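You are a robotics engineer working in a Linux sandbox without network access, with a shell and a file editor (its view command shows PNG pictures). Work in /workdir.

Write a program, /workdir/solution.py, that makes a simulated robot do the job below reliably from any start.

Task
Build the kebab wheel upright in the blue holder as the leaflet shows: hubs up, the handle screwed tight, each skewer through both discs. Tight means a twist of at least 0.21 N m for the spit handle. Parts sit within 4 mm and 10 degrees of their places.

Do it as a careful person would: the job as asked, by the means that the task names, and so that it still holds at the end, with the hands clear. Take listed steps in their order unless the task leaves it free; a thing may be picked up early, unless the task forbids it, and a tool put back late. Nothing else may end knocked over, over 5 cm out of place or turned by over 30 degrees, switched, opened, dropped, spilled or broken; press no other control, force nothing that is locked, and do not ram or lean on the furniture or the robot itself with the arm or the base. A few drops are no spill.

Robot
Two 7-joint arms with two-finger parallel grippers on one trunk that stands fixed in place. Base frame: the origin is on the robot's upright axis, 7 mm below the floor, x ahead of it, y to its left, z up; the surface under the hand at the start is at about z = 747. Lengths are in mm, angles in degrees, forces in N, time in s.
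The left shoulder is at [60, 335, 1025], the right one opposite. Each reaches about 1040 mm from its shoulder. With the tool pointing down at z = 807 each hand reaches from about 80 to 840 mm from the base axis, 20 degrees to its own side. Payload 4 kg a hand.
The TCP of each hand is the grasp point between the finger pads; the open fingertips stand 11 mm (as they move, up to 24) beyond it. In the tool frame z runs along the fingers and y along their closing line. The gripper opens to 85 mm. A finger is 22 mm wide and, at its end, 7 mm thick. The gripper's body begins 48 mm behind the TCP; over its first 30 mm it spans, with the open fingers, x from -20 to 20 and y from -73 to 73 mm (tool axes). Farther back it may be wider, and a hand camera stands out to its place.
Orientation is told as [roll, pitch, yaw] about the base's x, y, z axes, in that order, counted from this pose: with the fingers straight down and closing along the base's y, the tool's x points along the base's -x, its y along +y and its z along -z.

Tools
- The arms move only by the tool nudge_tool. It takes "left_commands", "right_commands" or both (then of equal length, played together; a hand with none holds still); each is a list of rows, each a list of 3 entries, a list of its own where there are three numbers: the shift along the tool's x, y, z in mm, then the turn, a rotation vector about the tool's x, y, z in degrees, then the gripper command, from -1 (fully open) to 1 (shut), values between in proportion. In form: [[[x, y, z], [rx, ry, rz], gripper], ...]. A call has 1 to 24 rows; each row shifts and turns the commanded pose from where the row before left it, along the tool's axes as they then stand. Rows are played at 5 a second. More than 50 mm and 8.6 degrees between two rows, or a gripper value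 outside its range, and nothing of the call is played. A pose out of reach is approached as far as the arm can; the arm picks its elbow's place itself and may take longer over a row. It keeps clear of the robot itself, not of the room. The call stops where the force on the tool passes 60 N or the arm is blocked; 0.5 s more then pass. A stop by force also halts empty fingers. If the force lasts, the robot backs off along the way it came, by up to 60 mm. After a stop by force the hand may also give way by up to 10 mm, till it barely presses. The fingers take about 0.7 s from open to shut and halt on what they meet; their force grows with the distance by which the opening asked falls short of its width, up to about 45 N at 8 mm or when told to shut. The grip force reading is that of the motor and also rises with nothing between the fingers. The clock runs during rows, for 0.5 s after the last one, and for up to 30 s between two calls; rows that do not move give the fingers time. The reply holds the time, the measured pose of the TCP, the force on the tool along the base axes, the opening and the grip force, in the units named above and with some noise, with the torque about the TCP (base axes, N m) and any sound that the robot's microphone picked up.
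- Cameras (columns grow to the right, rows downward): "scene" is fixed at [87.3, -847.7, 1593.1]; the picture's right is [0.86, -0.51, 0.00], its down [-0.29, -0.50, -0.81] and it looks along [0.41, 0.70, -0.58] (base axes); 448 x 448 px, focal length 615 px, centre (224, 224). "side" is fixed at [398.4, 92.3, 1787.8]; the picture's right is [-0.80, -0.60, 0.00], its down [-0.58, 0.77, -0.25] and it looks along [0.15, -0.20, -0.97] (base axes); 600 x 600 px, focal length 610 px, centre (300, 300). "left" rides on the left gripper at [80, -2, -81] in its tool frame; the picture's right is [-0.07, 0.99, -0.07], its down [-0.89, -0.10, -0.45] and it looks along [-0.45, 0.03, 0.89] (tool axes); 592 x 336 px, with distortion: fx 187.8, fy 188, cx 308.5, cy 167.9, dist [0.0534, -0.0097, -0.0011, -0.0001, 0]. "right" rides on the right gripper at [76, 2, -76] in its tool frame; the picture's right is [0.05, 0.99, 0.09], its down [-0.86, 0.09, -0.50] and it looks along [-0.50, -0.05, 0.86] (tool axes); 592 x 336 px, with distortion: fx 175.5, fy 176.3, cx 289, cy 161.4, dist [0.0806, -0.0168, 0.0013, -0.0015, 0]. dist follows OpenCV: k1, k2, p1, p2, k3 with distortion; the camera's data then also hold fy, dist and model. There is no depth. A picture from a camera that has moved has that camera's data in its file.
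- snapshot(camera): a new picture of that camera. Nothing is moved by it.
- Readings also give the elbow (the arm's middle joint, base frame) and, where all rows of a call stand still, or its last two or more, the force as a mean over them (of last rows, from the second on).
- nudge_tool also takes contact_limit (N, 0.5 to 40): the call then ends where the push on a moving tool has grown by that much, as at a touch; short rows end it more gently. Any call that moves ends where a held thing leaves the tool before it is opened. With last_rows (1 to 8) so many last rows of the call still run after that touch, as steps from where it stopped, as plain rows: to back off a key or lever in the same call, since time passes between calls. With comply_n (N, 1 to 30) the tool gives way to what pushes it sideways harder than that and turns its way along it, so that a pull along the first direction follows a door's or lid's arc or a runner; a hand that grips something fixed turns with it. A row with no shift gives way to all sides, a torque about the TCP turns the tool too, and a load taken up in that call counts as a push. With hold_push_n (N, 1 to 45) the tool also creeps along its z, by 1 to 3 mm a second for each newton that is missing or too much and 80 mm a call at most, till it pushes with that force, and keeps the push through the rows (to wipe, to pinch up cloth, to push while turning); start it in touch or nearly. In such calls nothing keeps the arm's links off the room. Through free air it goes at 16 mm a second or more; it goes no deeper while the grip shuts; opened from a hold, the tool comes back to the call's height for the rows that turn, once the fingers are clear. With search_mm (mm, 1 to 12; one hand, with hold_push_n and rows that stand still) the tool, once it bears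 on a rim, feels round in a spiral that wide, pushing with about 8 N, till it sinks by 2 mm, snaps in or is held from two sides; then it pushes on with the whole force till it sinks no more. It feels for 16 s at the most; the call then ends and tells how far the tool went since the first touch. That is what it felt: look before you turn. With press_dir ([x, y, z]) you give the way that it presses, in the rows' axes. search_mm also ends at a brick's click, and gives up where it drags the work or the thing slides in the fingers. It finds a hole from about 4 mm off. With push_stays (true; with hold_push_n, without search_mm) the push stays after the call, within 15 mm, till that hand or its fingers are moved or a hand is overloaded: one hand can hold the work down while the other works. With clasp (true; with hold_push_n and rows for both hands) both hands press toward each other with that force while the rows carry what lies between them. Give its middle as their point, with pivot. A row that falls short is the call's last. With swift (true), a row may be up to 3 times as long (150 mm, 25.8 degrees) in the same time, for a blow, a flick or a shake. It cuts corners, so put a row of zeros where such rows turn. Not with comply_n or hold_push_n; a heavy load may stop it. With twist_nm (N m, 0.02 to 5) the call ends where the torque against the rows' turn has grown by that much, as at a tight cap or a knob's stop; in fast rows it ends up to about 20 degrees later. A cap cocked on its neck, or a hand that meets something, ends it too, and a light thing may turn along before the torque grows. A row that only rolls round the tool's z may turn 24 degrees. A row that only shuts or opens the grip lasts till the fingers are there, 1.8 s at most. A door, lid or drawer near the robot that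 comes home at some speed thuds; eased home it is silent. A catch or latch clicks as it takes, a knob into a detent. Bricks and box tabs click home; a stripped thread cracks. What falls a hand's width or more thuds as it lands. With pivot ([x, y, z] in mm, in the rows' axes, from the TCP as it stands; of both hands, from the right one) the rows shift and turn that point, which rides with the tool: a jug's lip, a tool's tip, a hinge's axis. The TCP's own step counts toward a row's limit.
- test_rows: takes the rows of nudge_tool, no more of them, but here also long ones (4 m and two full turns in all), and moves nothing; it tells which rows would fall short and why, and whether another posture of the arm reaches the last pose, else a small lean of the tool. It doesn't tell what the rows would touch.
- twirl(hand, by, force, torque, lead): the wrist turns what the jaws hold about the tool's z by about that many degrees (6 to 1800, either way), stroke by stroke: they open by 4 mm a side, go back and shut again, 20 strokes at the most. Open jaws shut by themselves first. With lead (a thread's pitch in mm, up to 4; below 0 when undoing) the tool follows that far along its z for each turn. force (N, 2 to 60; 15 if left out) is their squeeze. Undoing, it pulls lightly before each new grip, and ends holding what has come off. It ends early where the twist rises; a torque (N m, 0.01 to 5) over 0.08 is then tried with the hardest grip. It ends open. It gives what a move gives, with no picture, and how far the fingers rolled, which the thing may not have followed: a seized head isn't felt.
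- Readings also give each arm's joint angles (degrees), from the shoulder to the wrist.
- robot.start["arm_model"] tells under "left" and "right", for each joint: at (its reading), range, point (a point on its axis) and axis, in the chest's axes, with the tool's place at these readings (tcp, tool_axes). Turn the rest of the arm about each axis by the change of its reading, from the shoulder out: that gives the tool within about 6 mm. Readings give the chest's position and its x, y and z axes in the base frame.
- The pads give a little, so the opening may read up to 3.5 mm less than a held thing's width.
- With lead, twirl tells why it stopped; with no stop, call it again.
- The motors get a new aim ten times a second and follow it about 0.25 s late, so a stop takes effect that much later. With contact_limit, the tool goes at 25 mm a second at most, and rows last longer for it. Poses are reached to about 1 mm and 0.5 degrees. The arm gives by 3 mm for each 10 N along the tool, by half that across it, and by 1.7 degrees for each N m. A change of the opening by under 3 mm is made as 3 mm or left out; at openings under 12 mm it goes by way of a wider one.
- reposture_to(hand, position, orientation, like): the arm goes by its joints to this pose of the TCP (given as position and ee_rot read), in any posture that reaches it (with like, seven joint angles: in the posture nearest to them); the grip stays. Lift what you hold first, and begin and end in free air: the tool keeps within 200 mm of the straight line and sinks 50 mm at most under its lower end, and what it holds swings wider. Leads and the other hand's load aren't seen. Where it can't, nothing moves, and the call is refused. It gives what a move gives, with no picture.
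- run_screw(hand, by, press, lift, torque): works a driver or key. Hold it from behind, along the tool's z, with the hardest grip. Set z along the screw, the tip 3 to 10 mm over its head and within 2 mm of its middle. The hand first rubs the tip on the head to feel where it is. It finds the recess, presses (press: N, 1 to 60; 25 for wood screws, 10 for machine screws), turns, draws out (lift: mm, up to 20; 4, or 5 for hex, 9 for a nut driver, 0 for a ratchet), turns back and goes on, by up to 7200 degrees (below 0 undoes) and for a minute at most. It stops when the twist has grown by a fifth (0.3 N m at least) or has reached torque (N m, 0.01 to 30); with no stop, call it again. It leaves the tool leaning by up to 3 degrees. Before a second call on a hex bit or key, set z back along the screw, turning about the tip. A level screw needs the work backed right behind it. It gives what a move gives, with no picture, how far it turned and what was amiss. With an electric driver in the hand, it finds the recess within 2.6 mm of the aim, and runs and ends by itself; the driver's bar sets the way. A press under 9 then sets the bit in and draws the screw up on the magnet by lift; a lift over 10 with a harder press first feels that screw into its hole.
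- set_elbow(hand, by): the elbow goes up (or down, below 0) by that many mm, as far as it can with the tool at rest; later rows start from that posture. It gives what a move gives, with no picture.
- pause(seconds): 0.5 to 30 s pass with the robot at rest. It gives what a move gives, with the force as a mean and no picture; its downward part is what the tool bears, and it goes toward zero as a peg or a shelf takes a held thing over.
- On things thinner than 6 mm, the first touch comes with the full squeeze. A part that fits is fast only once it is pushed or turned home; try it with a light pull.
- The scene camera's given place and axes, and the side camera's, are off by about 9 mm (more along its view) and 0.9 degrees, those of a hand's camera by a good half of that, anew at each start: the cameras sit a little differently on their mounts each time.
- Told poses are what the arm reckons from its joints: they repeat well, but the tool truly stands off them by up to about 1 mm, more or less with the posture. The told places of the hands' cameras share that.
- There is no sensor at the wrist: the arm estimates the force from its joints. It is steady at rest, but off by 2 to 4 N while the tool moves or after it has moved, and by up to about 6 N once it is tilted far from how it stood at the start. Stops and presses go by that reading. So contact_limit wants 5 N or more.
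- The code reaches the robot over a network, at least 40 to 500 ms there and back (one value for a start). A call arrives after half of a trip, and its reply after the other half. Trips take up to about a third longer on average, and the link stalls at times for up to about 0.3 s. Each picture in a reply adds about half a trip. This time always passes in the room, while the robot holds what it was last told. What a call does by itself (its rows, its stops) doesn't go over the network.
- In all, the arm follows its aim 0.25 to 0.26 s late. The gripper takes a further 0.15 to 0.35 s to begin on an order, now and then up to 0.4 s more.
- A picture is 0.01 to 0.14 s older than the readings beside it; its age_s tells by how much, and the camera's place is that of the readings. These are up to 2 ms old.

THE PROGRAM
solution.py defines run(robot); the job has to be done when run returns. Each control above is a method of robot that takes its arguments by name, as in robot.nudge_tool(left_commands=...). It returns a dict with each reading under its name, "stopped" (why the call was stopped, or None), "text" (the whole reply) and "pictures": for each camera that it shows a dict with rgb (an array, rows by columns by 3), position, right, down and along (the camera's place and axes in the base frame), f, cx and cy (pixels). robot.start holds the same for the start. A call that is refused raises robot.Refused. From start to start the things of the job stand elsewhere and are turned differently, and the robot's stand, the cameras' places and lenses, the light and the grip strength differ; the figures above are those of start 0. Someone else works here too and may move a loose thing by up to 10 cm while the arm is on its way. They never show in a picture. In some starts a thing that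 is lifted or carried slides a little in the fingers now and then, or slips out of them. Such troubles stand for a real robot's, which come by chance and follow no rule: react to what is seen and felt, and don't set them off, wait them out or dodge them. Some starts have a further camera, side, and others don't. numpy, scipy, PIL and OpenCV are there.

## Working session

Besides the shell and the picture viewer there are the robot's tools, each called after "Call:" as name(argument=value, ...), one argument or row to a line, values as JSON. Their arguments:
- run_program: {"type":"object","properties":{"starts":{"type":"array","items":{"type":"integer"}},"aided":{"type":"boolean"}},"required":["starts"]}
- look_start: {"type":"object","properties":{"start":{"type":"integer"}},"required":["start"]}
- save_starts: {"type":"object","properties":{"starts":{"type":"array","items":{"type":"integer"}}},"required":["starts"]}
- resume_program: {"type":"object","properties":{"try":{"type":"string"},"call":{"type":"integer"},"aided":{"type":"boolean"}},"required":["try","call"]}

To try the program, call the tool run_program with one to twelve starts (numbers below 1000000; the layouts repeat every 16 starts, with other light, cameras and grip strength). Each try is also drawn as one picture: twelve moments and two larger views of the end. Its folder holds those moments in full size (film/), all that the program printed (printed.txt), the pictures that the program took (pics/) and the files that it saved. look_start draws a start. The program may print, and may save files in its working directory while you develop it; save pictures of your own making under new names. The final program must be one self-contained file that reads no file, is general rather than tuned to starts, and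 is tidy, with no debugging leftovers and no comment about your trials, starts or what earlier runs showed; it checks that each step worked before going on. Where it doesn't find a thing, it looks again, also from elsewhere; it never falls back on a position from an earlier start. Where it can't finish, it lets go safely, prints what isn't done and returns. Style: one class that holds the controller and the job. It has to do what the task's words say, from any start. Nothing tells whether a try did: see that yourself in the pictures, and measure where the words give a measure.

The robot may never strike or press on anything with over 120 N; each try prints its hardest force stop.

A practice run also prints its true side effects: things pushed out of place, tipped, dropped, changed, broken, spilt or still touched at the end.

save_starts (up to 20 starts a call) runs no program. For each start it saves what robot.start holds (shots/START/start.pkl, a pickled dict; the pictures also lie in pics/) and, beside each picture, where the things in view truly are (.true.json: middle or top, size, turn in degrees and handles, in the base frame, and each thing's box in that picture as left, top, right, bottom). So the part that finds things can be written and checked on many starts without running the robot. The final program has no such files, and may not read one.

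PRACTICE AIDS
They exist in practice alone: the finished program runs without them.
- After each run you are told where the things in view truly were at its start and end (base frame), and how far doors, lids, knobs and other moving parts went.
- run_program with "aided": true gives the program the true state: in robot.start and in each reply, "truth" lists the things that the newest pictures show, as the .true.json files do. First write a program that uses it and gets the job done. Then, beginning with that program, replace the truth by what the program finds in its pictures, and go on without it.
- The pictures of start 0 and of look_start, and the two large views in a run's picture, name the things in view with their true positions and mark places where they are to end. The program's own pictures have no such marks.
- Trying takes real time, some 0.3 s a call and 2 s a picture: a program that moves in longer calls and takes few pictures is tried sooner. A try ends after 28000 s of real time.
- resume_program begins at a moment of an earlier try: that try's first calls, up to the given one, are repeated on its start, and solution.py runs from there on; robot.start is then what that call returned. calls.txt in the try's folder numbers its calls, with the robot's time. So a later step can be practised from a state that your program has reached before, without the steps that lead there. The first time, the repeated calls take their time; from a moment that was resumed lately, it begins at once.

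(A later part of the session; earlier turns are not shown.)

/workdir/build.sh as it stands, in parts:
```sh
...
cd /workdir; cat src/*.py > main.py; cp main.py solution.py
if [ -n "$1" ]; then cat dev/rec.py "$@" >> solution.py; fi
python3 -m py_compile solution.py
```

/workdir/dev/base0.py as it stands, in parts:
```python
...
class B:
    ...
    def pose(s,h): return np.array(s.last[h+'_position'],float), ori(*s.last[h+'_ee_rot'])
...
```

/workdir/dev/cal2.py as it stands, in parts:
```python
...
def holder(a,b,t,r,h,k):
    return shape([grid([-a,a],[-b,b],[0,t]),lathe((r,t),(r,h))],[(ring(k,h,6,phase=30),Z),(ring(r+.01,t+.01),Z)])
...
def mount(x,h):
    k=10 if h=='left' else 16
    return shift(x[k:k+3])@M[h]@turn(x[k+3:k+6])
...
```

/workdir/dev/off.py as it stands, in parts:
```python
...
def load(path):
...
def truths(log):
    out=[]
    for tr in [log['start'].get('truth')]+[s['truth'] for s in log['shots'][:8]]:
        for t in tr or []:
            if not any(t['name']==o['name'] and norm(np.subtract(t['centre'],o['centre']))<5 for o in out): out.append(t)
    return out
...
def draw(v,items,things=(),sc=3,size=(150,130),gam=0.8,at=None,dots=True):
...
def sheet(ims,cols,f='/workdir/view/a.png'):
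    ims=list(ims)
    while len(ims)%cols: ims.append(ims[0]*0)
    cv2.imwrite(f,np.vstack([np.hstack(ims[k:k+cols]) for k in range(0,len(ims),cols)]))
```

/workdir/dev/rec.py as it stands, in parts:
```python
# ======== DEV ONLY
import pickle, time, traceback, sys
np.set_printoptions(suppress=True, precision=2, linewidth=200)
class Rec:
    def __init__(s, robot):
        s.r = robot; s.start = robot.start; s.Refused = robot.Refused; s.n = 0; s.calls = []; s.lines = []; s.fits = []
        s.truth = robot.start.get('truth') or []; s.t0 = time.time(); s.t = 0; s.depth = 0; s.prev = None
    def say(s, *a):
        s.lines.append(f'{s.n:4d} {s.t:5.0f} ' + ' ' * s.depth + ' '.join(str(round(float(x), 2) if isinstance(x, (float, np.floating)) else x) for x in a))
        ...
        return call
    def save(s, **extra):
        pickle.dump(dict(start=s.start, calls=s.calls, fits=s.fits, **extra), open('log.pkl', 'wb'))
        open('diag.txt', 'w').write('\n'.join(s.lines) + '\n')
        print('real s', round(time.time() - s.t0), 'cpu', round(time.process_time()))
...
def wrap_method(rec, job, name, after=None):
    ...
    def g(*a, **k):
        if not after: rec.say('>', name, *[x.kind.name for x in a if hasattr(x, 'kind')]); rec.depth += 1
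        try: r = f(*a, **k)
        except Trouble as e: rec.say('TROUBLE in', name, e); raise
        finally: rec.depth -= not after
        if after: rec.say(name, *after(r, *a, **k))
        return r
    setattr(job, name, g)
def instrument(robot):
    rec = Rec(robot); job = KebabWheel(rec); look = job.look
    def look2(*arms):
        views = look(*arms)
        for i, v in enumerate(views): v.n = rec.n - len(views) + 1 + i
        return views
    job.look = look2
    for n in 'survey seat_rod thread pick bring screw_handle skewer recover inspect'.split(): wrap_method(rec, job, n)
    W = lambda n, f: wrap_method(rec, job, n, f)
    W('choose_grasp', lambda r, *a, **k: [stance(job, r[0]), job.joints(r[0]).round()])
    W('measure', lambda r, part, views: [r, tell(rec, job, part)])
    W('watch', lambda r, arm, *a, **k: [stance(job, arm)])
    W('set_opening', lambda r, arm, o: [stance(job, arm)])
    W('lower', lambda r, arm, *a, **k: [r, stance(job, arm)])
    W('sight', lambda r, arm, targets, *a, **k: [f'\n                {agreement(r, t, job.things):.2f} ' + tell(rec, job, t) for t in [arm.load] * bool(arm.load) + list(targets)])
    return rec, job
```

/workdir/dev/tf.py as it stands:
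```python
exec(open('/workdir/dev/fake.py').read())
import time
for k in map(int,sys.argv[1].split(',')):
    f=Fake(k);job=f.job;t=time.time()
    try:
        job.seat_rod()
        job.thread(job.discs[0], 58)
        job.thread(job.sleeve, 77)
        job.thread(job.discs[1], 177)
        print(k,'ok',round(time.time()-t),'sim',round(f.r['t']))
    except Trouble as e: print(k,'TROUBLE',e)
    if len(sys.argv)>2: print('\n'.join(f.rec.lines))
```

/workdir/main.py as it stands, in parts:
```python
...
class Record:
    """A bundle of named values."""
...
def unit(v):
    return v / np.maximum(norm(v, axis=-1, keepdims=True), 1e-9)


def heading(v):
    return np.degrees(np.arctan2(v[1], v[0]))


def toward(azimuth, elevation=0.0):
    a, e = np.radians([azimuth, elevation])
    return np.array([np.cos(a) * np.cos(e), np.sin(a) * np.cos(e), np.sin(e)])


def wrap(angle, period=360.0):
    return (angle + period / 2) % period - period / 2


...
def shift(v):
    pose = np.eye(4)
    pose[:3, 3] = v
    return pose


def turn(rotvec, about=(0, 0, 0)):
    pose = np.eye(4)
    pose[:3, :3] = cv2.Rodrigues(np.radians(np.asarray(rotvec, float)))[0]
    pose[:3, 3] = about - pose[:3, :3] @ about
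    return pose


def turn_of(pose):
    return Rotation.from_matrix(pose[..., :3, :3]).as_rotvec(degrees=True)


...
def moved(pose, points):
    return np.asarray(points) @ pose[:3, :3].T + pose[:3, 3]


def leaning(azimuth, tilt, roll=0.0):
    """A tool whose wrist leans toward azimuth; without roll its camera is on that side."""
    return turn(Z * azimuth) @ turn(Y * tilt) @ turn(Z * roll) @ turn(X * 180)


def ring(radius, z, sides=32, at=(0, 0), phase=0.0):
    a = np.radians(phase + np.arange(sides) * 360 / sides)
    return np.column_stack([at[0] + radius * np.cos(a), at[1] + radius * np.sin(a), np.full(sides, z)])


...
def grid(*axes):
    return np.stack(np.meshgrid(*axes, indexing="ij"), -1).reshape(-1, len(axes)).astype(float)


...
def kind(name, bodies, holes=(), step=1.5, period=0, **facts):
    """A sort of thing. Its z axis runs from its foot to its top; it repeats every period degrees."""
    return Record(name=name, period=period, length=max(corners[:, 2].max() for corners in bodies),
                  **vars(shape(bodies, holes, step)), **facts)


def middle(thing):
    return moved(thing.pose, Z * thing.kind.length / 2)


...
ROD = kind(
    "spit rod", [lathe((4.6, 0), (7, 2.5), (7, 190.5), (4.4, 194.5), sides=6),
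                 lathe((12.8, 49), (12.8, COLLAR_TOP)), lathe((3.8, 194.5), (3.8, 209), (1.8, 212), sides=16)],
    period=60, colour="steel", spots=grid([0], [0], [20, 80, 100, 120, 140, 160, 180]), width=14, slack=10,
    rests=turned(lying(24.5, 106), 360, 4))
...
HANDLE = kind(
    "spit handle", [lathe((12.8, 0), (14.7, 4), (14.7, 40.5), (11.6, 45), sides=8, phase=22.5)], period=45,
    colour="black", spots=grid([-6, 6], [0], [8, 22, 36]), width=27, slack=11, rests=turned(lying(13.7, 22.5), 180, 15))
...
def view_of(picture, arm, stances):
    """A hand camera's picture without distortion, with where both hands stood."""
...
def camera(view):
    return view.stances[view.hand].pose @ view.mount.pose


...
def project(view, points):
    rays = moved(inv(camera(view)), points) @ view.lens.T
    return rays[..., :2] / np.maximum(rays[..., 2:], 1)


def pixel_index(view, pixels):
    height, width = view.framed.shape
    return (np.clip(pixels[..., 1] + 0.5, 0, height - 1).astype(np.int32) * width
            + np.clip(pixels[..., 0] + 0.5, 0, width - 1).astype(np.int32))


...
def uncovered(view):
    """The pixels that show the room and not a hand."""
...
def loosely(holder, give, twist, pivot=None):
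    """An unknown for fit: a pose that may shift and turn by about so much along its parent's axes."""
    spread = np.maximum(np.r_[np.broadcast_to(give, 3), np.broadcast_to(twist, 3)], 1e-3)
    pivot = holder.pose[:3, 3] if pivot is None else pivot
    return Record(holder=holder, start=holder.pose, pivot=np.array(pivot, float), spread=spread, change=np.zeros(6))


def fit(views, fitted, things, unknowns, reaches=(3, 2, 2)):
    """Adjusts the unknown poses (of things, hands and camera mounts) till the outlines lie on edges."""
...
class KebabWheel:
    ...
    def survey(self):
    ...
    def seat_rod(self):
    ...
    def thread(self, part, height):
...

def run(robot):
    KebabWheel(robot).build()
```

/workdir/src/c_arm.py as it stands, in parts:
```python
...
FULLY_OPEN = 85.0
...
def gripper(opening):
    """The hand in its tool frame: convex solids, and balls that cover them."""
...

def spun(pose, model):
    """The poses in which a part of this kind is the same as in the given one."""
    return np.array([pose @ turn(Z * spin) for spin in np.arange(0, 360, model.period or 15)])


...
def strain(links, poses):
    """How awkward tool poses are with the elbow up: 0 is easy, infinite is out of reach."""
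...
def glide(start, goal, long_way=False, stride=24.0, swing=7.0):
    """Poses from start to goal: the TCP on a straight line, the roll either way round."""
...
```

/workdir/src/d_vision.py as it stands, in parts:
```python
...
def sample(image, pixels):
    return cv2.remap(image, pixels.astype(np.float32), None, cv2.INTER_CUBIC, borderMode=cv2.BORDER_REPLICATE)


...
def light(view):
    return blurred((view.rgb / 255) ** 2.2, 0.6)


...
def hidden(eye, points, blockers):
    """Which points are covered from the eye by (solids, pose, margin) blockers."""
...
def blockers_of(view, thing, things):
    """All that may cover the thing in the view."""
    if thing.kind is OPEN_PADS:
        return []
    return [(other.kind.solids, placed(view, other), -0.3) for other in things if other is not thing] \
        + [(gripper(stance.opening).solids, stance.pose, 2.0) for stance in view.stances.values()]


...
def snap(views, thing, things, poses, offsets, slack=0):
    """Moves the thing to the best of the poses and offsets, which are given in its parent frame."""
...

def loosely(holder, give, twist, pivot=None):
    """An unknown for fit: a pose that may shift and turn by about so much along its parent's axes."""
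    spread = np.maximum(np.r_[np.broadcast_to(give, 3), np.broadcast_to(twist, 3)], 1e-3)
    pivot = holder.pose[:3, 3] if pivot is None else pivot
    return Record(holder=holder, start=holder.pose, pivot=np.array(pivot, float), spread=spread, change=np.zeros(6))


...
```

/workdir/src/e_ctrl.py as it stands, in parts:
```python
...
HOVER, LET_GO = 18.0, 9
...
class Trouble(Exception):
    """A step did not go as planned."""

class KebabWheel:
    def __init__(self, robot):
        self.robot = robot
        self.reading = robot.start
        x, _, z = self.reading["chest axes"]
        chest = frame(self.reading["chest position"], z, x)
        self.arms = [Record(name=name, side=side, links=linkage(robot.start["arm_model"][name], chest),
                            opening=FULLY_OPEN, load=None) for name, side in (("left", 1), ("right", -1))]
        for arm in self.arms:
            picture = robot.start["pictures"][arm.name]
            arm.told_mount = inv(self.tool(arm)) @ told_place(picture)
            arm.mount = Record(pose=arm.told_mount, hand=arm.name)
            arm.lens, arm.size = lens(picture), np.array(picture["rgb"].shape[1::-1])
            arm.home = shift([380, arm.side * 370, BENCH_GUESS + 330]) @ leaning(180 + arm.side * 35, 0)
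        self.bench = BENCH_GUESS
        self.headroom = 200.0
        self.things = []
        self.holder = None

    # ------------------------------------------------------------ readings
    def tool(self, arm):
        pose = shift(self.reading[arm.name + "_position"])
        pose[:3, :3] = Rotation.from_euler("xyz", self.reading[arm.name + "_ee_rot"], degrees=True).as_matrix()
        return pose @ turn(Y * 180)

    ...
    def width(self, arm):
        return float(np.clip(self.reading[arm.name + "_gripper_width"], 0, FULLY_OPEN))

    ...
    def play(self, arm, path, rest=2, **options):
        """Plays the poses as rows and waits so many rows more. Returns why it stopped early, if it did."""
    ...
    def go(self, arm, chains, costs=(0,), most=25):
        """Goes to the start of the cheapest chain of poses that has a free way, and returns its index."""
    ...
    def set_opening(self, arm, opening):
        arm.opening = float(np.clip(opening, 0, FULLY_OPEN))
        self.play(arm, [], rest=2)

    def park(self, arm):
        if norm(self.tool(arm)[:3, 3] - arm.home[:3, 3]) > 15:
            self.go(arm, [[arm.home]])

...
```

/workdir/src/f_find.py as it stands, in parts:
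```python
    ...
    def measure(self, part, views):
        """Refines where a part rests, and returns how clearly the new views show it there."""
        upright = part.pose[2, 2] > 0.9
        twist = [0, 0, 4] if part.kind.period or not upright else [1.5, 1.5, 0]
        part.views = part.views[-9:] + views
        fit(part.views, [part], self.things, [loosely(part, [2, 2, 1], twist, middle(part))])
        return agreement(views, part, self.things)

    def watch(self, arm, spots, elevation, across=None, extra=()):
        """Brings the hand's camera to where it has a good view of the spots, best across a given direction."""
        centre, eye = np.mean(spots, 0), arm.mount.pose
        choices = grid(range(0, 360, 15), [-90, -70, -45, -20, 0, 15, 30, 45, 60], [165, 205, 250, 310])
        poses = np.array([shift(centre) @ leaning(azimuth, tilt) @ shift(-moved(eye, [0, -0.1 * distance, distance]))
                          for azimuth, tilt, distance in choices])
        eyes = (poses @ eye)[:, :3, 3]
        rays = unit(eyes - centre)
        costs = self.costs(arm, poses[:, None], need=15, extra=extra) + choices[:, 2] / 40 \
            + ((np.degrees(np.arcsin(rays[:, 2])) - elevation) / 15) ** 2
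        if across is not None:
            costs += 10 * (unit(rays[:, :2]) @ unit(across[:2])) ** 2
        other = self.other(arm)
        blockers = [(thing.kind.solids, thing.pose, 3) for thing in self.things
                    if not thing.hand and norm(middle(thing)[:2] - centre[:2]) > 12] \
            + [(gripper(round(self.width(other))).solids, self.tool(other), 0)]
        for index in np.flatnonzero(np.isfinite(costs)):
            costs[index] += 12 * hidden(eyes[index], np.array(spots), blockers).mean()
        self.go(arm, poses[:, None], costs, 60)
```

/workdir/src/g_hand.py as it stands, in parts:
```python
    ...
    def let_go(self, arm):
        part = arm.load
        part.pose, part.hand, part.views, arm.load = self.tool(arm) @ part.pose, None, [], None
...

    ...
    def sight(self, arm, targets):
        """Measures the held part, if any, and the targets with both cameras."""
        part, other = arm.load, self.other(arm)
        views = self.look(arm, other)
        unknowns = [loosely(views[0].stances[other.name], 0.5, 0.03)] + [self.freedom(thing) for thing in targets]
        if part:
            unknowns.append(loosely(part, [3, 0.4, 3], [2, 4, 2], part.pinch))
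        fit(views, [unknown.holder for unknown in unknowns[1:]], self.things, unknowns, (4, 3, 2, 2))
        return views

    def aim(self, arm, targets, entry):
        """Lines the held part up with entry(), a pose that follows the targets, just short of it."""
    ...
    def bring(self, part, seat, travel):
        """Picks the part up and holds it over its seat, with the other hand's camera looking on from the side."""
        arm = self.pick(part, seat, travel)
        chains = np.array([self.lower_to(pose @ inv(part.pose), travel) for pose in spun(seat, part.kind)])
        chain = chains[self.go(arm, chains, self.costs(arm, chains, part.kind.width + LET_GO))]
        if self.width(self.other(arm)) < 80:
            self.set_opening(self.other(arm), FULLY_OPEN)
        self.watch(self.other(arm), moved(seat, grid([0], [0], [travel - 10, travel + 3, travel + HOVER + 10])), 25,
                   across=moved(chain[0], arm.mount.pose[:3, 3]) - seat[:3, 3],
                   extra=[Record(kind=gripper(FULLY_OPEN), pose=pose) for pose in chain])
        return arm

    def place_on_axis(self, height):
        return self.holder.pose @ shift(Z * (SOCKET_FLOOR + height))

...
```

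```bash
cd /workdir && cut -c1-230 runs/006_start1/diag.txt
```

```text
   0     0 > survey
  22    51  measure 0.0 skewer [  13.4 -240.8   90.9] tilt 0.3 yaw 0.3 ERR [-0.1  0.4  1.1] ttilt 1 tyaw -0
  22    51  measure 0.0 skewer [ -37.4 -240.7   91.1] tilt 0.8 yaw 0.3 ERR [-0.9  0.5  1.3] ttilt 1 tyaw -0
  22    51  measure 0.0 skewer [  12.8 -194.1   91.5] tilt 1.0 yaw 0.3 ERR [0.3 0.2 1.7] ttilt 1 tyaw -0
  22    51  measure 0.0 skewer [ -37.5 -193.9   90.9] tilt 1.2 yaw 0.3 ERR [0.  0.3 1.1] ttilt 1 tyaw -0
  22    51  measure 0.0 skewer [  11.4 -149.2   91.2] tilt 1.1 yaw 0.3 ERR [-1.   0.   1.4] ttilt 1 tyaw -0
  22    51  measure 0.0 skewer [ -39.1 -149.5   90.7] tilt 1.2 yaw 0.3 ERR [-1.5 -0.3  0.8] ttilt 1 tyaw -0
  22    51 > seat_rod
  22    51  > bring spit rod
  22    51   > pick spit rod
  23    83    set_opening right [-154. -475.  331.] az 82 tilt 0 cam 145 w 24.4 F [-0.1, -0.9, -0.9]
  24    88    choose_grasp right [ 141. -125.   90.] az -90 tilt 25 cam 90 w 24.4 F [0.3, 0.5, 0.7] [ 11.  59. -13.  57. -16.  58.  81.]
  25    88    measure 0.49 rod [ 140.2 -104.5   23.3] tilt 90.0 yaw -29.8 ERR [-1.3  0.7  0.5] ttilt 90 tyaw 30
  28    94    set_opening right [ 141. -101.   39.] az -90 tilt 25 cam 90 w 14.4 F [-1.0, 0.1, 1.1]
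  33   120   watch left [-17. 171. 206.] az 105 tilt 45 cam 105 w 85.0 F [-0.4, 1.5, 0.9]
  35   120  sight 
                0.46 rod* [ -0.4  -2.4 171.6] tilt 0.8 yaw -0.3 ERR [-0.6  1.5  0.1] ttilt 1 tyaw -0 
                0.61 holder [-0.  0. 23.] tilt 0.0 yaw 0.0
  40   125  sight 
                0.46 rod* [ -0.4  -0.1 162. ] tilt 0.1 yaw 0.0 ERR [-0.7  1.7  0.4] ttilt 0 tyaw -0 
                0.62 holder [-0.  0. 23.] tilt 0.0 yaw 0.0
  42   130  ! nudge_tool ["stopped in row 7 (right hand): the force on the tool changed by as much as was asked; the commanded pose now lies on the row's line, as far along as the tool got"]
  42   130  lower 12.57 right [-14.  -0. 112.] az -179 tilt 66 cam -179 w 14.4 F [0.8, 2.8, 2.2]
  43   132  set_opening right [-14.  -0. 112.] az -179 tilt 66 cam -179 w 22.9 F [0.9, 2.8, 2.2]
  46   134  sight 
                0.63 holder [-0. -0. 23.] tilt 0.0 yaw 0.0 
                0.46 rod [  0.1  -0.1 115.7] tilt 0.3 yaw 0.7 ERR [-0.1  1.8 -0.1] ttilt 0 tyaw -0
  46   134 > thread skewer disc
  46   134  > bring skewer disc
  46   134   > pick skewer disc
  50   152    set_opening left [-155.  264.  330.] az 106 tilt 0 cam -145 w 38.1 F [0.7, 0.1, -0.6]
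  52   160    choose_grasp left [-101.  189.   73.] az 76 tilt 40 cam 76 w 38.1 F [-0.5, 0.8, 0.4] [-29.  45. -13. 106. -29.  56. -36.]
  53   160    measure 0.55 disc [-111.1  144.1   10.2] tilt 0.0 yaw 6.1 ERR [-0.4  0.1  1.4] ttilt 0 tyaw 6
  56   166    set_opening left [-109.  154.   30.] az 76 tilt 40 cam 76 w 25.5 F [0.2, 2.0, 0.0]
  59   174   set_opening right [-155. -478.  330.] az -151 tilt 0 cam 145 w 85.0 F [-1.6, 0.0, -0.7]
  60   179   watch right [-132.  -51.  305.] az -165 tilt 60 cam -165 w 85.0 F [-0.2, 2.6, 1.7]
  62   179  sight 
                0.50 disc* [  1.6   1.1 247.7] tilt 0.4 yaw 0.2 ERR [0.3 0.1 0.9] ttilt 0 tyaw -0 
                0.41 rod [  0.6  -0.9 116.7] tilt 0.2 yaw 0.3 ERR [0.3 1.  0.9] ttilt 0 tyaw -0
  67   184  sight 
                0.48 disc* [  0.6  -0.2 242. ] tilt 0.6 yaw 0.3 ERR [0.4 0.7 0.2] ttilt 1 tyaw -0 
                0.43 rod [  0.7  -0.9 116.7] tilt 0.3 yaw -0.0 ERR [0.4 1.  0.9] ttilt 0 tyaw -0
  71   197  ! nudge_tool ["stopped in row 22 (left hand): the force on the tool changed by as much as was asked; the commanded pose now lies on the row's line, as far along as the tool got"]
  71   197  lower 4.56 left [ 4.  7. 98.] az 70 tilt 41 cam 70 w 25.5 F [0.6, 1.7, 1.1]
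  72   198  set_opening left [ 4.  7. 98.] az 70 tilt 41 cam 70 w 32.9 F [1.1, 1.5, 0.8]
  75   201  sight 
                0.43 rod [  0.7  -1.4 116.9] tilt 0.2 yaw 0.1 ERR [0.4 0.6 1.2] ttilt 0 tyaw -0 
                0.51 disc [ 0.6 -1.4 78.3] tilt 0.1 yaw -0.5 ERR [0.4 0.5 0.6] ttilt 0 tyaw -0
  75   201 > thread spacer sleeve
  75   201  > bring spacer sleeve
  75   201   > pick spacer sleeve
  79   216    set_opening left [-155.  264.  330.] az 17 tilt 0 cam -145 w 36.6 F [-0.4, 1.0, -0.5]
  81   224    choose_grasp left [147. 112. 138.] az 88 tilt 45 cam 88 w 36.6 F [-1.2, 3.2, 1.0] [-16.  60. -14.  58. -34.  74. -68.]
  82   224    measure 0.51 sleeve [144.8  64.   58.4] tilt 0.1 yaw -0.2 ERR [-0.5 -0.1  0.7] ttilt 0 tyaw -0
  85   230    set_opening left [146.  74.  98.] az 88 tilt 45 cam 88 w 21.5 F [-1.9, 1.2, -0.8]
  89   247   watch right [-58. -80. 296.] az -135 tilt 60 cam -135 w 85.0 F [1.7, 1.5, 2.1]
  91   247  sight 
                0.58 sleeve* [ -0.5   0.7 289. ] tilt 0.5 yaw 0.2 ERR [-0.8  0.6  0.3] ttilt 0 tyaw -0 
                0.49 rod [ -0.6  -0.5 117. ] tilt 0.1 yaw 0.4 ERR [-0.9  1.4  1.2] ttilt 0 tyaw -0
  93   257  ! nudge_tool ["stopped in row 20 (left hand): the force on the tool changed by as much as was asked; the commanded pose now lies on the row's line, as far along as the tool got"]
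  93   257  lower 3.99 left [ -5.   7. 177.] az 121 tilt 45 cam 119 w 21.5 F [-2.1, 2.0, -0.7]
  94   258  set_opening left [ -5.   7. 177.] az 121 tilt 45 cam 119 w 30.0 F [-2.0, 2.0, -1.5]
  97   260  sight 
                0.30 rod [ -0.3  -0.7 115.5] tilt 0.2 yaw 0.2 ERR [-0.6  1.2 -0.3] ttilt 0 tyaw -0 
                0.55 sleeve [ -0.7   1.1 138. ] tilt 0.1 yaw 0.1 ERR [-0.9  3.1  1.3] ttilt 0 tyaw -0
  97   260 > thread skewer disc
  97   260  > bring skewer disc
  97   260   > pick skewer disc
 102   282    set_opening left [-155.  264.  331.] az 8 tilt 0 cam -145 w 38.1 F [0.0, -0.2, -0.8]
 104   289    choose_grasp left [ 61. 175.  80.] az 45 tilt 30 cam 45 w 38.1 F [-0.1, 1.3, -1.1] [ -4.  61.   3.  56. -21.  88. -34.]
 105   289    measure 0.58 disc [ 35.7 149.3  10. ] tilt 0.0 yaw -25.1 ERR [-0.5  0.2  1.3] ttilt 0 tyaw -25
 108   296    set_opening left [ 40. 155.  31.] az 45 tilt 30 cam 45 w 25.5 F [0.4, 2.9, 0.8]
 113   314   watch right [ -21. -141.  305.] az -105 tilt 60 cam -105 w 85.0 F [-0.1, 0.5, 0.8]
 115   314  sight 
                0.40 disc* [ -1.4   1.1 247.1] tilt 0.3 yaw -0.5 ERR [-0.7  1.   0.4] ttilt 0 tyaw -0 
                0.22 rod [ -1.   -0.2 115.2] tilt 0.4 yaw 0.2 ERR [-1.3  1.7 -0.5] ttilt 0 tyaw -0
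 118   321  lower 5.8 left [ -6.   5. 218.] az 132 tilt 31 cam 131 w 25.2 F [-0.5, 1.0, 7.4]
 119   323  set_opening left [ -6.   5. 218.] az 132 tilt 31 cam 131 w 32.6 F [0.0, 0.0, -1.1]
 122   325  sight 
                0.28 rod [  0.   -0.4 114.5] tilt 0.4 yaw 0.2 ERR [-0.2  1.5 -1.3] ttilt 0 tyaw -0 
                0.40 disc [  0.2  -1.2 197.2] tilt 0.2 yaw -1.1 ERR [-0.1  0.7  1.4] ttilt 0 tyaw -1
```

View /workdir/runs/006_start1/film.png

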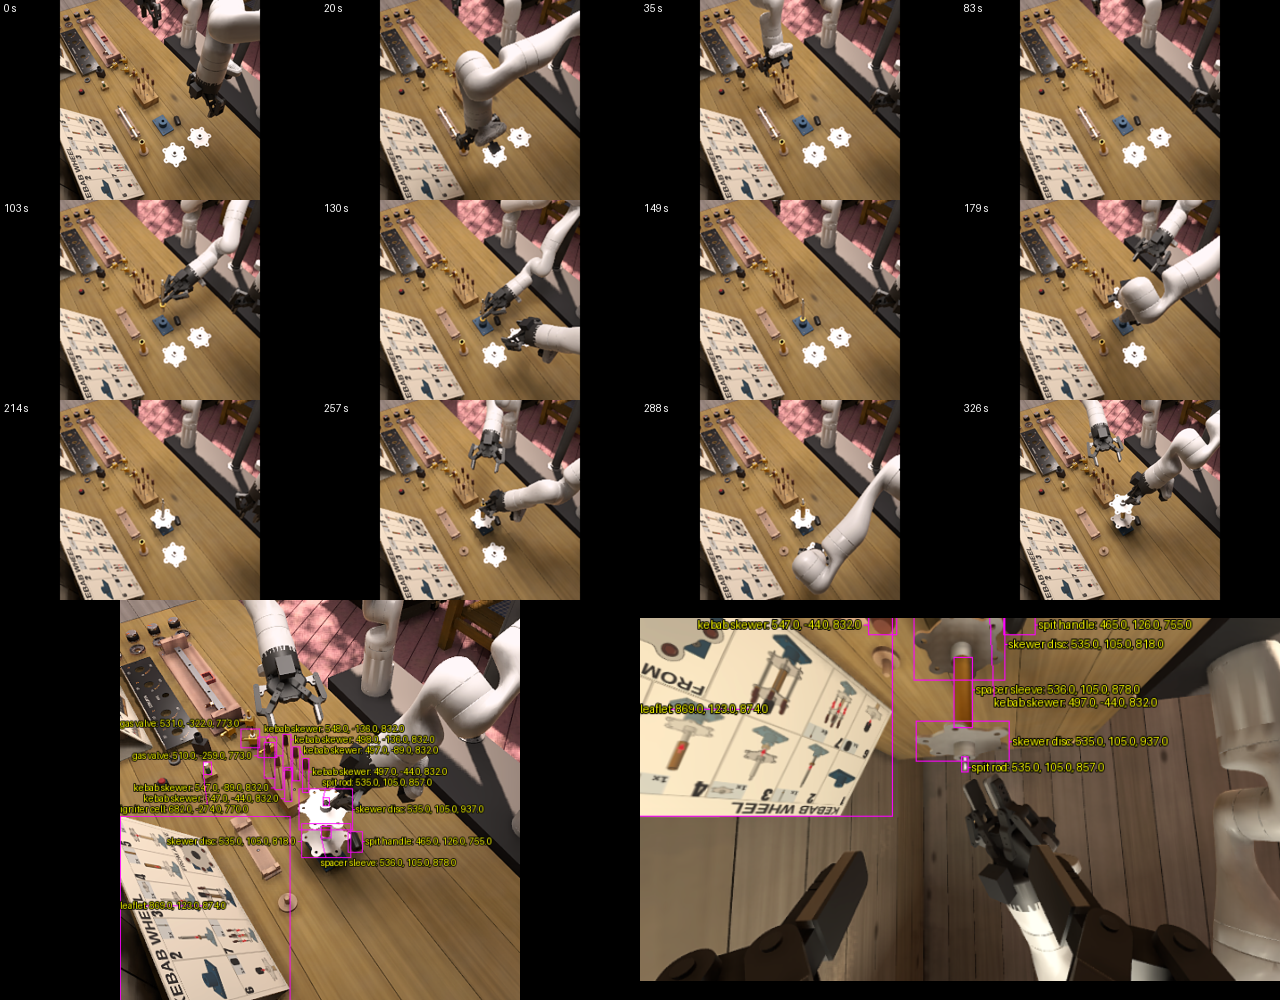

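```bash
cd /workdir && tail -n 12 runs/006_start4/diag.txt | cut -c1-330; tail -n 12 runs/006_start5/diag.txt | cut -c1-330; tail -n 8 runs/006_start0/diag.txt | cut -c1-230
```

```text
                0.62 holder [-0.  0. 23.] tilt 0.0 yaw 0.0 
                0.47 rod [ -0.2   0.2 115.7] tilt 0.1 yaw -0.4 ERR [ 0.  -0.2  0.2] ttilt 0 tyaw -1
  47   120 > thread skewer disc
  47   120  > bring skewer disc
  47   120   > pick skewer disc
  50   132    set_opening left [-178.  396.  329.] az 80 tilt 0 cam -145 w 38.1 F [-0.1, -0.5, 2.1]
  52   140    choose_grasp left [-168.  113.   71.] az 80 tilt 40 cam 80 w 38.1 F [0.5, -1.4, -0.6] [  6.  40.  -2. 122. -66.  43. -28.]
  53   140    measure 0.53 disc [-176.7   68.2    8.9] tilt 0.0 yaw -8.3 ERR [-0.4 -0.2 -0.6] ttilt 0 tyaw -9
  56   145    set_opening left [-175.   78.   29.] az 81 tilt 40 cam 80 w 25.9 F [2.5, -0.9, -1.0]
  58   151   ! nudge_tool ['heard: thud', 'stopped in row 12 (left hand): the held thing left the tool; the commanded pose is now the measured one']
  58   151   TROUBLE in bring stopped in row 12 (left hand): the held thing left the tool; the commanded pose is now the measured one
  58   151  TROUBLE in thread stopped in row 12 (left hand): the held thing left the tool; the commanded pose is now the measured one
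  66   182   > pick spacer sleeve
  69   192    set_opening left [-249.  316.  335.] az -118 tilt 0 cam -145 w 36.9 F [0.7, 0.1, -0.7]
  71   200    choose_grasp left [126. 101. 137.] az 117 tilt 45 cam 118 w 36.9 F [1.3, 0.6, 0.6] [  4.  54.  12.  72. -68.  55. -74.]
  72   200    measure 0.64 sleeve [148.3  58.2  58.8] tilt 0.4 yaw 0.3 ERR [0.1 0.2 0.8] ttilt 0 tyaw -0
  75   206    set_opening left [144.  68.  98.] az 118 tilt 45 cam 117 w 21.7 F [2.3, -0.8, 2.2]
  78   220   watch right [-96. -34. 243.] az -165 tilt 70 cam 15 w 85.0 F [-0.5, -3.4, -0.5]
  80   220  sight 
                0.58 sleeve* [  0.6   1.5 290.3] tilt 0.3 yaw 0.1 ERR [ 0.4  0.5 16.3] ttilt 1 tyaw -0 
                0.42 rod [  0.    0.3 117. ] tilt 0.4 yaw -0.4 ERR [-0.1  0.3  1. ] ttilt 0 tyaw -0
  84   231  ! nudge_tool ["stopped in row 17 (left hand): the force on the tool changed by as much as was asked; the commanded pose now lies on the row's line, as far along as the tool got"]
  84   231  lower 21.89 left [  1.  11. 195.] az 87 tilt 45 cam 87 w 21.3 F [1.4, -1.1, 0.2]
  84   231  TROUBLE in thread the spacer sleeve doesn't go on
  91   237  > bring skewer disc
  91   237   > pick skewer disc
  96   258    set_opening left [-189.  346.  325.] az -172 tilt 0 cam -145 w 37.6 F [-0.3, 1.4, -2.6]
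  98   265    choose_grasp left [ 62. 265.  79.] az 65 tilt 30 cam 66 w 37.6 F [-0.7, 0.0, -1.2] [  7.  64.  41.  58. -56.  95. -34.]
  99   265    measure 0.07 disc [ 50.2 234.1  10.8] tilt 0.0 yaw -23.9 ERR [-18.8  52.6   0.6] ttilt 0 tyaw -22
  99   265    TROUBLE in pick the skewer disc is no longer where it was
  99   265   TROUBLE in bring the skewer disc is no longer where it was
  99   265  TROUBLE in thread the skewer disc is no longer where it was
```

```bash
cd /workdir && python3 - <<'E'
s=open('dev/rec.py').read()
s=s.replace("import pickle, time, traceback, sys","import pickle, time, traceback, sys, io, base64, zlib")
s=s.replace("s.fits = []","s.states = {}").replace("fits=s.fits","states=s.states")
s=s.replace('''def instrument(robot):
    rec = Rec(robot); job = KebabWheel(rec); look = job.look
    def look2(*arms):
        views = look(*arms)
        for i, v in enumerate(views): v.n = rec.n - len(views) + 1 + i
        return views
''','''KINDS = {v.name: v for v in list(globals().values()) if isinstance(v, Record) and hasattr(v, 'points')}
def dump(job):
    class P(pickle.Pickler):
        def persistent_id(s, o):
            if o is Record: return 'Record', 0
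            if isinstance(o, Record) and hasattr(o, 'points'): return 'kind', o.name
            if isinstance(o, Record) and hasattr(o, 'rgb'): return 'view', o.n
    f = io.BytesIO(); d = {k: v for k, v in vars(job).items() if k != 'robot' and not callable(v)}
    d['reading'] = {k: v for k, v in d['reading'].items() if k not in ('pictures', 'truth')}
    P(f).dump(d); return f.getvalue()
def restore(blob, robot, view=lambda n: None):
    class U(pickle.Unpickler):
        def persistent_load(s, p): return Record if p[0] == 'Record' else KINDS[p[1]] if p[0] == 'kind' else view(p[1])
    job = KebabWheel.__new__(KebabWheel); vars(job).update(U(io.BytesIO(blob)).load()); job.robot = robot
    for t in job.things + [job]: t.views = [v for v in getattr(t, 'views', []) if v]
    return job
def instrument(robot, state=None):
    rec = Rec(robot)
    job = restore(zlib.decompress(base64.b64decode(state)), rec) if state else KebabWheel(rec)
    if state: job.reading = rec.pause(seconds=0.5)
    look = job.look; rec.job = job
    def look2(*arms):
        rec.states[rec.n] = dump(job)
        views = look(*arms)
        for i, v in enumerate(views): v.n = rec.n - len(views) + 1 + i
        return views
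''')
s=s.replace('''        if not after: rec.say('>', name''','''        if not after: rec.states.setdefault(rec.n, dump(job)); rec.say('>', name''')
s=s.replace('''    def save(s, **extra):
''','''    def save(s, **extra):
        s.states[s.n] = dump(s.job)
''')
open('dev/rec.py','w').write(s)
open('dev/log.py','w').write('''"""offline access to runs in the new format: L=Log('006_start1'); job=L.job(n); views=L.views(job,n) (pictures right after call n)"""
exec(open('/workdir/dev/off.py').read()); exec(open('/workdir/dev/rec.py').read())
class Log:
    def __init__(s,run):
        s.dir=f'/workdir/runs/{run}';s.log=pickle.load(open(s.dir+'/log.pkl','rb'));s.calls=s.log['calls'];s.start=s.log['start'];s.states=s.log.get('states',{})
        s.shots=[i+1 for i,c in enumerate(s.calls) if c[0]=='snapshot']
        files=sorted(glob.glob(s.dir+'/pics/*.png'),key=lambda f:int(f.split('/')[-1].split('_')[0]));s.files=dict(zip(s.shots,files[len(files)-len(s.shots):]))
    def reading(s,n):
        return next((c[2] for c in s.calls[:n][::-1] if 'left_position' in c[2]),s.start)
    def pic(s,n):
        (cam,p),=s.calls[n-1][2]['pictures'].items();assert cam in s.files[n]
        return cam,dict(p,rgb=cv2.imread(s.files[n])[...,::-1].copy())
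    def view(s,job,n,st=None):
        r=job.reading;job.reading=s.reading(n)
        st=st or {a.name:Record(pose=job.tool(a),opening=round(job.width(a)),hand=None) for a in job.arms};job.reading=r
        cam,p=s.pic(n);v=view_of(p,job.arms[cam=='right'],st);v.n=n;v.truth=s.calls[n-1][2].get('truth');return v
    def views(s,job,n):
        out=[]
        while n+1 in s.files and len(out)<2: n+=1;out.append(s.view(job,n,out[0].stances if out else None))
        return out
    def job(s,n,views=False):
        job=restore(s.states[n],None,lambda n:n)
        cache={}
        for t in job.things+[job]: t.views=[cache.get(k) or cache.setdefault(k,s.view(job,k)) for k in t.views] if views else []
        return job
class Replay:
    class Refused(Exception): pass
    def __init__(s,L): s.L=L;s.start=L.start;s.k=0
    def __getattr__(s,name):
        def call(**kw):
            c=s.L.calls[s.k];s.k+=1;assert c[0]==name,(s.k,name,c[0]);r=dict(c[2])
            if name=='snapshot': cam,p=s.L.pic(s.k);r['pictures']={cam:p}
            return r
        return call
''')
open('dev/state.py','w').write('''import pickle,sys,zlib,base64
S=pickle.load(open(f'/workdir/runs/{sys.argv[1]}/log.pkl','rb'))['states']
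open('/workdir/dev/h_state.py','w').write('STATE = %r\\n'%base64.b64encode(zlib.compress(S[int(sys.argv[2])])))
''')
E
cat > /tmp/d.py <<'E'
exec(open('/workdir/dev/log.py').read())
for k in map(int,sys.argv[1].split(',')):
    L=Log(f'006_start{k}');rec,job=instrument(Replay(L))
    try:
        job.survey();job.seat_rod();job.thread(job.discs[0], 58);job.thread(job.sleeve, 77);job.thread(job.discs[1], 177)
    except Trouble as e: print(e)
    rec.states[rec.n]=dump(job);L.log['states']=rec.states;pickle.dump(L.log,open(L.dir+'/log.pkl','wb'));print(rec.n,len(L.calls),rec.lines[-1])
E
ls runs/006_start1/pics | head -8; export OMP_NUM_THREADS=1 OPENBLAS_NUM_THREADS=1; (python3 /tmp/d.py 1,4 & python3 /tmp/d.py 5,0; wait)
```

```text
000_left.json
000_left.png
000_right.json
000_right.png
000_scene.json
000_scene.png
000_side.json
000_side.pngTraceback (most recent call last):
  File "/tmp/d.py", line 5, in <module>
    job.survey();job.seat_rod();job.thread(job.discs[0], 58);job.thread(job.sleeve, 77);job.thread(job.discs[1], 177)
    ~~~~~~~~~~^^
  File "<string>", line 48, in g
  File "<string>", line 64, in dump
  File "<string>", line 60, in persistent_id
AttributeError: 'Record' object has no attribute 'name'
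Traceback (most recent call last):
  File "/tmp/d.py", line 5, in <module>
    job.survey();job.seat_rod();job.thread(job.discs[0], 58);job.thread(job.sleeve, 77);job.thread(job.discs[1], 177)
    ~~~~~~~~~~^^
  File "<string>", line 48, in g
  File "<string>", line 64, in dump
  File "<string>", line 60, in persistent_id
AttributeError: 'Record' object has no attribute 'name'
```

```bash
cd /workdir && sed -i "s/hasattr(o, 'points')/hasattr(o, 'tangents')/; s/hasattr(v, 'points')/hasattr(v, 'tangents')/" dev/rec.py; echo 'export OMP_NUM_THREADS=1 OPENBLAS_NUM_THREADS=1' > env.sh; . ./env.sh; (python3 /tmp/d.py 1,4 & python3 /tmp/d.py 5,0; wait)
```

```text
the spacer sleeve doesn't go on
84 84   84   231  TROUBLE in thread the spacer sleeve doesn't go on
the skewer disc is no longer where it was
99 99   99   265  TROUBLE in thread the skewer disc is no longer where it was
122 122  122   325  sight 
                0.28 rod [  0.   -0.4 114.5] tilt 0.4 yaw 0.2 ERR [-0.2  1.5 -1.3] ttilt 0 tyaw -0 
                0.40 disc [  0.2  -1.2 197.2] tilt 0.2 yaw -1.1 ERR [-0.1  0.7  1.4] ttilt 0 tyaw -1
stopped in row 12 (left hand): the held thing left the tool; the commanded pose is now the measured one
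58 58   58   151  TROUBLE in thread stopped in row 12 (left hand): the held thing left the tool; the commanded pose is now the measured one
```

```bash
cd /workdir && cat > /tmp/d.py <<'E'
exec(open('/workdir/dev/off.py').read())
C=pickle.load(open('dev/cal5.pkl','rb'));W=pickle.load(open('dev/worlds.pkl','rb'));ims=[]
for k in range(12):
    log,job,views=load(f'005_start{k}')
    for a,m in zip(job.arms,C[k]['mounts']): a.mount.pose=m
    p=[p for n,p in W[k] if n=='spit handle'][0];T=[x for x in truths(log) if x['name']=='spit handle'][0]
    t=Record(kind=HANDLE,pose=p,hand=None)
    if -p[:3,2]@toward(T['yaw'])<0: t.pose=turn(Z*180,middle(t))@p
    fit(views,[t],[],[loosely(t,2,[0,0,2],middle(t))])
    for end,s in (0,-1),(45,1):
        c=moved(t.pose,Z*end)
        def q(v):
            r=camera(v)[:3,3]-c
            return s*unit(r)@t.pose[:3,2]/norm(r)**2*uncovered(v).ravel()[pixel_index(v,project(v,c))]
        v=max(views,key=q);v.n=f'{k} {"yaw" if s<0 else "opp"} {wrap(heading(-t.pose[:3,2])-T["yaw"]):.0f}'
        ims.append(draw(v,[t],sc=5,size=(40,36),dots=False,at=c,gam=0.5))
sheet(ims,6)
E
python3 /tmp/d.py
```

```text
(no output)
```

View /workdir/view/a.png

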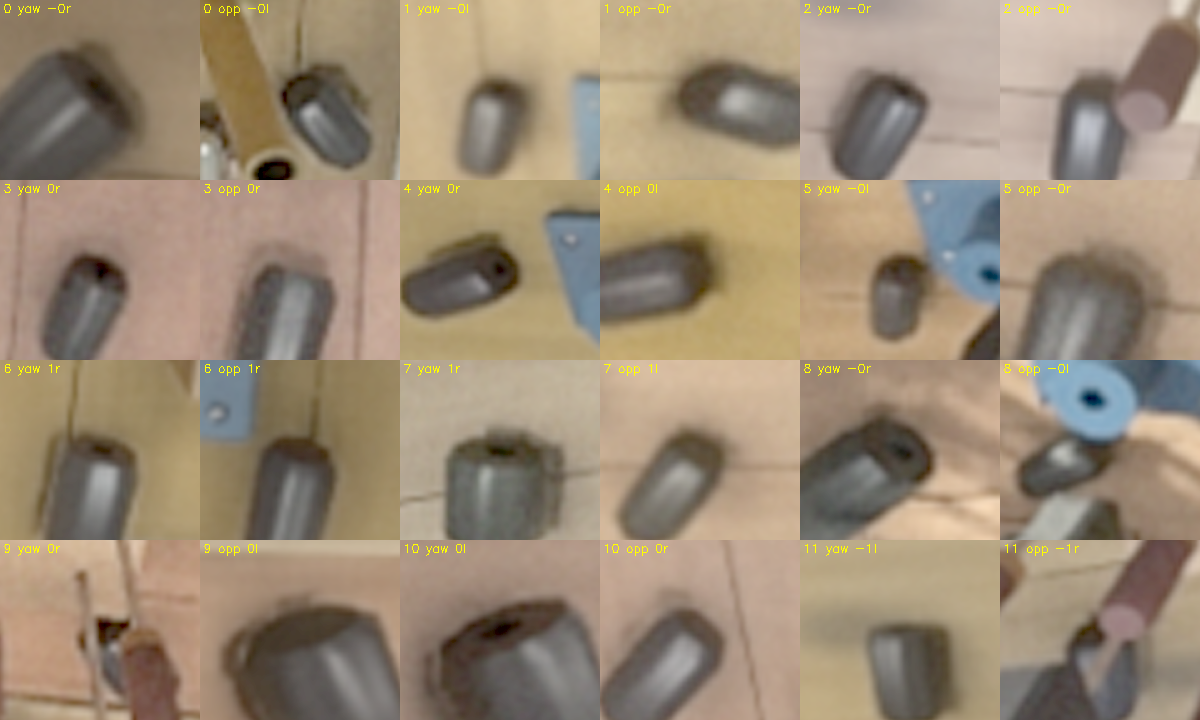

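```bash
cd /workdir && python3 - <<'E'
s=open('src/f_find.py').read()
s=s[:s.index('    def watch(')]+'''    def vantages(self, arm, spots, dislike, extra, ignore):
        """Poses from which the hand's camera sees the spots, and their costs; dislike rates directions to it."""
        poses, aims = self.outlooks
        centre, poses = np.mean(spots, 0), poses.copy()
        poses[:, :3, 3] = centre - np.einsum("nij,nj->ni", poses[:, :3, :3], moved(arm.mount.pose, aims))
        eyes = poses @ arm.mount.pose
        seen = np.einsum("nki,nij->nkj", spots - eyes[:, None, :3, 3], eyes[:, :3, :3])
        offside = abs(seen[..., :2] / np.maximum(seen[..., 2:], 1) - [0, -0.12]) / [0.85, 0.5]
        costs = strain(arm.links, poses) + dislike(unit(eyes[:, :3, 3] - centre)) + aims[:, 2] / 40 \\
            + 2 * offside.max((1, 2)) ** 6 + norm(turn_of(poses @ inv(self.tool(arm))), axis=1) / 150
        best = np.argsort(costs)[:500]
        poses, eyes = poses[best], eyes[best]
        costs = costs[best] + self.costs(arm, poses[:, None], FULLY_OPEN, need=15, extra=extra)
        other = self.other(arm)
        blockers = [(thing.kind.solids, thing.pose, 2) for thing in self.things
                    if not thing.hand and thing not in ignore]
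        blockers.append((gripper(round(self.width(other))).solids, self.tool(other), 0))
        for index in np.flatnonzero(np.isfinite(costs)):
            costs[index] += 15 * hidden(eyes[index, :3, 3], spots, blockers).mean()
        return poses, costs

    def watch(self, arms, spots, dislike, extra=(), ignore=()):
        """Brings one of these hands' cameras to where it has a good view of the spots, and returns that arm."""
        choices = {arm: self.vantages(arm, np.array(spots), dislike, extra, ignore) for arm in arms}
        arm = min(arms, key=lambda arm: choices[arm][1].min())
        if self.width(arm) < 80:
            self.park(arm)
            self.set_opening(arm, FULLY_OPEN)
        self.go(arm, choices[arm][0][:, None], choices[arm][1], 60)
        return arm

    def find_bore(self):
        """Looks at the ends of the lying handle till it is plain which one has the bore."""
        handle = self.handle
        for attempt in range(4):
            for arm in self.arms:
                self.park(arm)
            slant = toward(heading(-handle.pose[:, 2]), 40)
            arm = self.watch(self.arms, moved(handle.pose, ring(6, -1, 4)), lambda rays: 25 * (1 - rays @ slant),
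                             ignore=[handle])
            self.measure(handle, self.look(arm))
            ends = [handle.pose, handle.pose @ turn(X * 180, Z * HANDLE.length / 2)]
            depths = [bore_shade(handle.views, handle, end, self.things) for end in ends]
            self.robot.say('bore', depths)
            if max(depths) > 0.25 and attempt:
                handle.pose = ends[np.argmax(depths)]
                return
            handle.pose = ends[1]
        raise Trouble("the handle's bore is not to be seen")
'''
open('src/f_find.py','w').write(s)
s=open('src/d_vision.py').read()
s=s.replace('''def loosely(''','''def bore_shade(views, handle, end, things):
    """From 0 to 1, how much darker the middle of the handle's end is than the face round it."""
    spots = moved(end, np.vstack([ring(1.5, -0.3, 12), ring(8, -0.3, 12)]))
    shades, weights = [0], [1e-3]
    for view in views:
        eye, pixels = camera(view)[:3, 3], project(view, spots)
        if moved(inv(end), eye)[2] < 0 and view.framed.ravel()[pixel_index(view, pixels)].all() \\
                and not hidden(eye, spots, blockers_of(view, handle, things)).any():
            inner, outer = sample(light(view), pixels.reshape(2, 12, 2)).sum(2)
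            shades.append(1 - inner.mean() / np.percentile(outer, 30))
            weights.append((np.linalg.svd(pixels[12:] - pixels.mean(0))[1].min() / 20) ** 4)
    return np.average(shades, weights=weights)


def loosely(''')
open('src/d_vision.py','w').write(s)
s=open('src/c_arm.py').read()
s=s.replace('''def spun(''','''def outlooks(count=20000):
    """Many orientations of the tool, each with a point in front of its camera."""
    draws = np.random.default_rng(0).uniform([0, 0, 0, -0.6, -0.45, 135], [360, 95, 360, 0.6, 0.25, 290], (count, 6))
    return (np.array([leaning(*angles) for angles in draws[:, :3]]),
            np.column_stack([draws[:, 3:5], np.ones(count)]) * draws[:, 5:])


def spun(''')
open('src/c_arm.py','w').write(s)
s=open('src/e_ctrl.py').read()
s=s.replace('''        self.holder = None
''','''        self.holder = None
''').replace('''class KebabWheel:
''','''class KebabWheel:
    outlooks = outlooks()

''')
open('src/e_ctrl.py','w').write(s)
s=open('src/g_hand.py').read()
old=s[s.index('        if self.width(self.other(arm)) < 80:'):s.index('    def place_on_axis')]
s=s.replace(old,'''        own = unit((moved(chain[0], arm.mount.pose[:3, 3]) - seat[:3, 3])[:2])
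        self.watch([self.other(arm)], moved(seat, grid([0], [0], [travel - 10, travel + 3, travel + HOVER + 20])),
                   lambda rays: 10 * (unit(rays[:, :2]) @ own) ** 2 + ((rays[:, 2] - 0.4) / 0.25) ** 2,
                   [Record(kind=gripper(FULLY_OPEN), pose=pose) for pose in chain], [self.holder, self.rod])
        return arm

''')
s=s.replace('''        unknowns = [loosely(views[0].stances[other.name], 0.5, 0.03)]''','''        if part:
            before = part.pose
            snap(views, part, self.things, [turn(Y * swing, part.pinch) @ before for swing in range(-15, 16)],
                 grid(np.arange(-27, 28, 1.5), [-1, 0, 1], np.arange(-27, 28, 1.5)), slack=1)
        unknowns = [loosely(views[0].stances[other.name], 0.5, 0.03)]''')
open('src/g_hand.py','w').write(s)
open('dev/h_x1.py','w').write('''def run(robot):
    rec, job = instrument(robot, STATE); self = job
    def st(tag, arm): rec.say(tag, (job.tool(arm)[:3, 3] - job.holder.pose[:3, 3]).round(1), 'cam', round(heading(job.tool(arm)[:, 0]), 1), job.width(arm), job.reading[arm.name + '_ft_force'], job.reading[arm.name + '_wrist_torque'])
    def tr(arm):
        job.look(job.other(arm)); rec.say('   truth', [(t['name'][-6:], t['centre'], t['yaw'], t['tilt']) for t in rec.truth if t['name'] in ('spit handle', 'spit rod', 'skewer disc')])
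    try:
        job.find_bore()
        seat = job.place_on_axis(204)
        arm = job.bring(job.handle, seat, 8)
        entry = job.aim(arm, [job.rod, job.discs[1]], lambda: job.rod.pose @ shift(Z * ROD.length))
        job.play(arm, glide(job.tool(arm), shift(-Z * 25) @ job.tool(arm), stride=1.5), contact_limit=7); st('touch', arm)
        job.sight(arm, [job.rod, job.discs[1]]); tr(arm)
        job.let_go(arm); job.sight(arm, [job.rod, job.discs[1], job.handle]); tr(arm)
        print('all done')
    except Trouble as e: print('TROUBLE', e)
    except Exception: print(traceback.format_exc()[-600:])
    finally: rec.save()
''')
E
python3 dev/state.py 006_start1 122; ./build.sh dev/h_state.py dev/h_x1.py; . ./env.sh; python3 dev/tf.py 1 v | grep -E "watch|ok|TROUBLE"; tail -3 runs/006_start1/calls.txt
```

```text
120 325.4 s nudge_tool
121 325.6 s snapshot
122 325.9 s snapshotTraceback (most recent call last):
  File "/workdir/dev/tf.py", line 6, in <module>
    job.seat_rod()
    ~~~~~~~~~~~~^^
  File "/workdir/solution.py", line 1237, in g
    try: r = f(*a, **k)
             ~^^^^^^^^^
  File "/workdir/solution.py", line 1168, in seat_rod
    arm = self.bring(self.rod, self.place_on_axis(0), travel)
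  File "/workdir/solution.py", line 1237, in g
    try: r = f(*a, **k)
             ~^^^^^^^^^
  File "/workdir/solution.py", line 1158, in bring
    self.watch([self.other(arm)], moved(seat, grid([0], [0], [travel - 10, travel + 3, travel + HOVER + 20])),
    ~~~~~~~~~~^^^^^^^^^^^^^^^^^^^^^^^^^^^^^^^^^^^^^^^^^^^^^^^^^^^^^^^^^^^^^^^^^^^^^^^^^^^^^^^^^^^^^^^^^^^^^^^^
               lambda rays: 10 * (unit(rays[:, :2]) @ own) ** 2 + ((rays[:, 2] - 0.4) / 0.25) ** 2,
               ^^^^^^^^^^^^^^^^^^^^^^^^^^^^^^^^^^^^^^^^^^^^^^^^^^^^^^^^^^^^^^^^^^^^^^^^^^^^^^^^^^^^
               [Record(kind=gripper(FULLY_OPEN), pose=pose) for pose in chain], [self.holder, self.rod])
               ^^^^^^^^^^^^^^^^^^^^^^^^^^^^^^^^^^^^^^^^^^^^^^^^^^^^^^^^^^^^^^^^^^^^^^^^^^^^^^^^^^^^^^^^^
  File "/workdir/solution.py", line 1240, in g
    if after: rec.say(name, *after(r, *a, **k))
                             ~~~~~^^^^^^^^^^^^
  File "/workdir/solution.py", line 1274, in <lambda>
    W('watch', lambda r, arm, *a, **k: [stance(job, arm)])
                                        ~~~~~~^^^^^^^^^^
  File "/workdir/solution.py", line 1230, in stance
    p = job.tool(arm); z = p[:3, 2]
  File "/workdir/solution.py", line 757, in tool
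    pose = shift(self.reading[arm.name + "_position"])
                              ^^^^^^^^
AttributeError: 'list' object has no attribute 'name'
```

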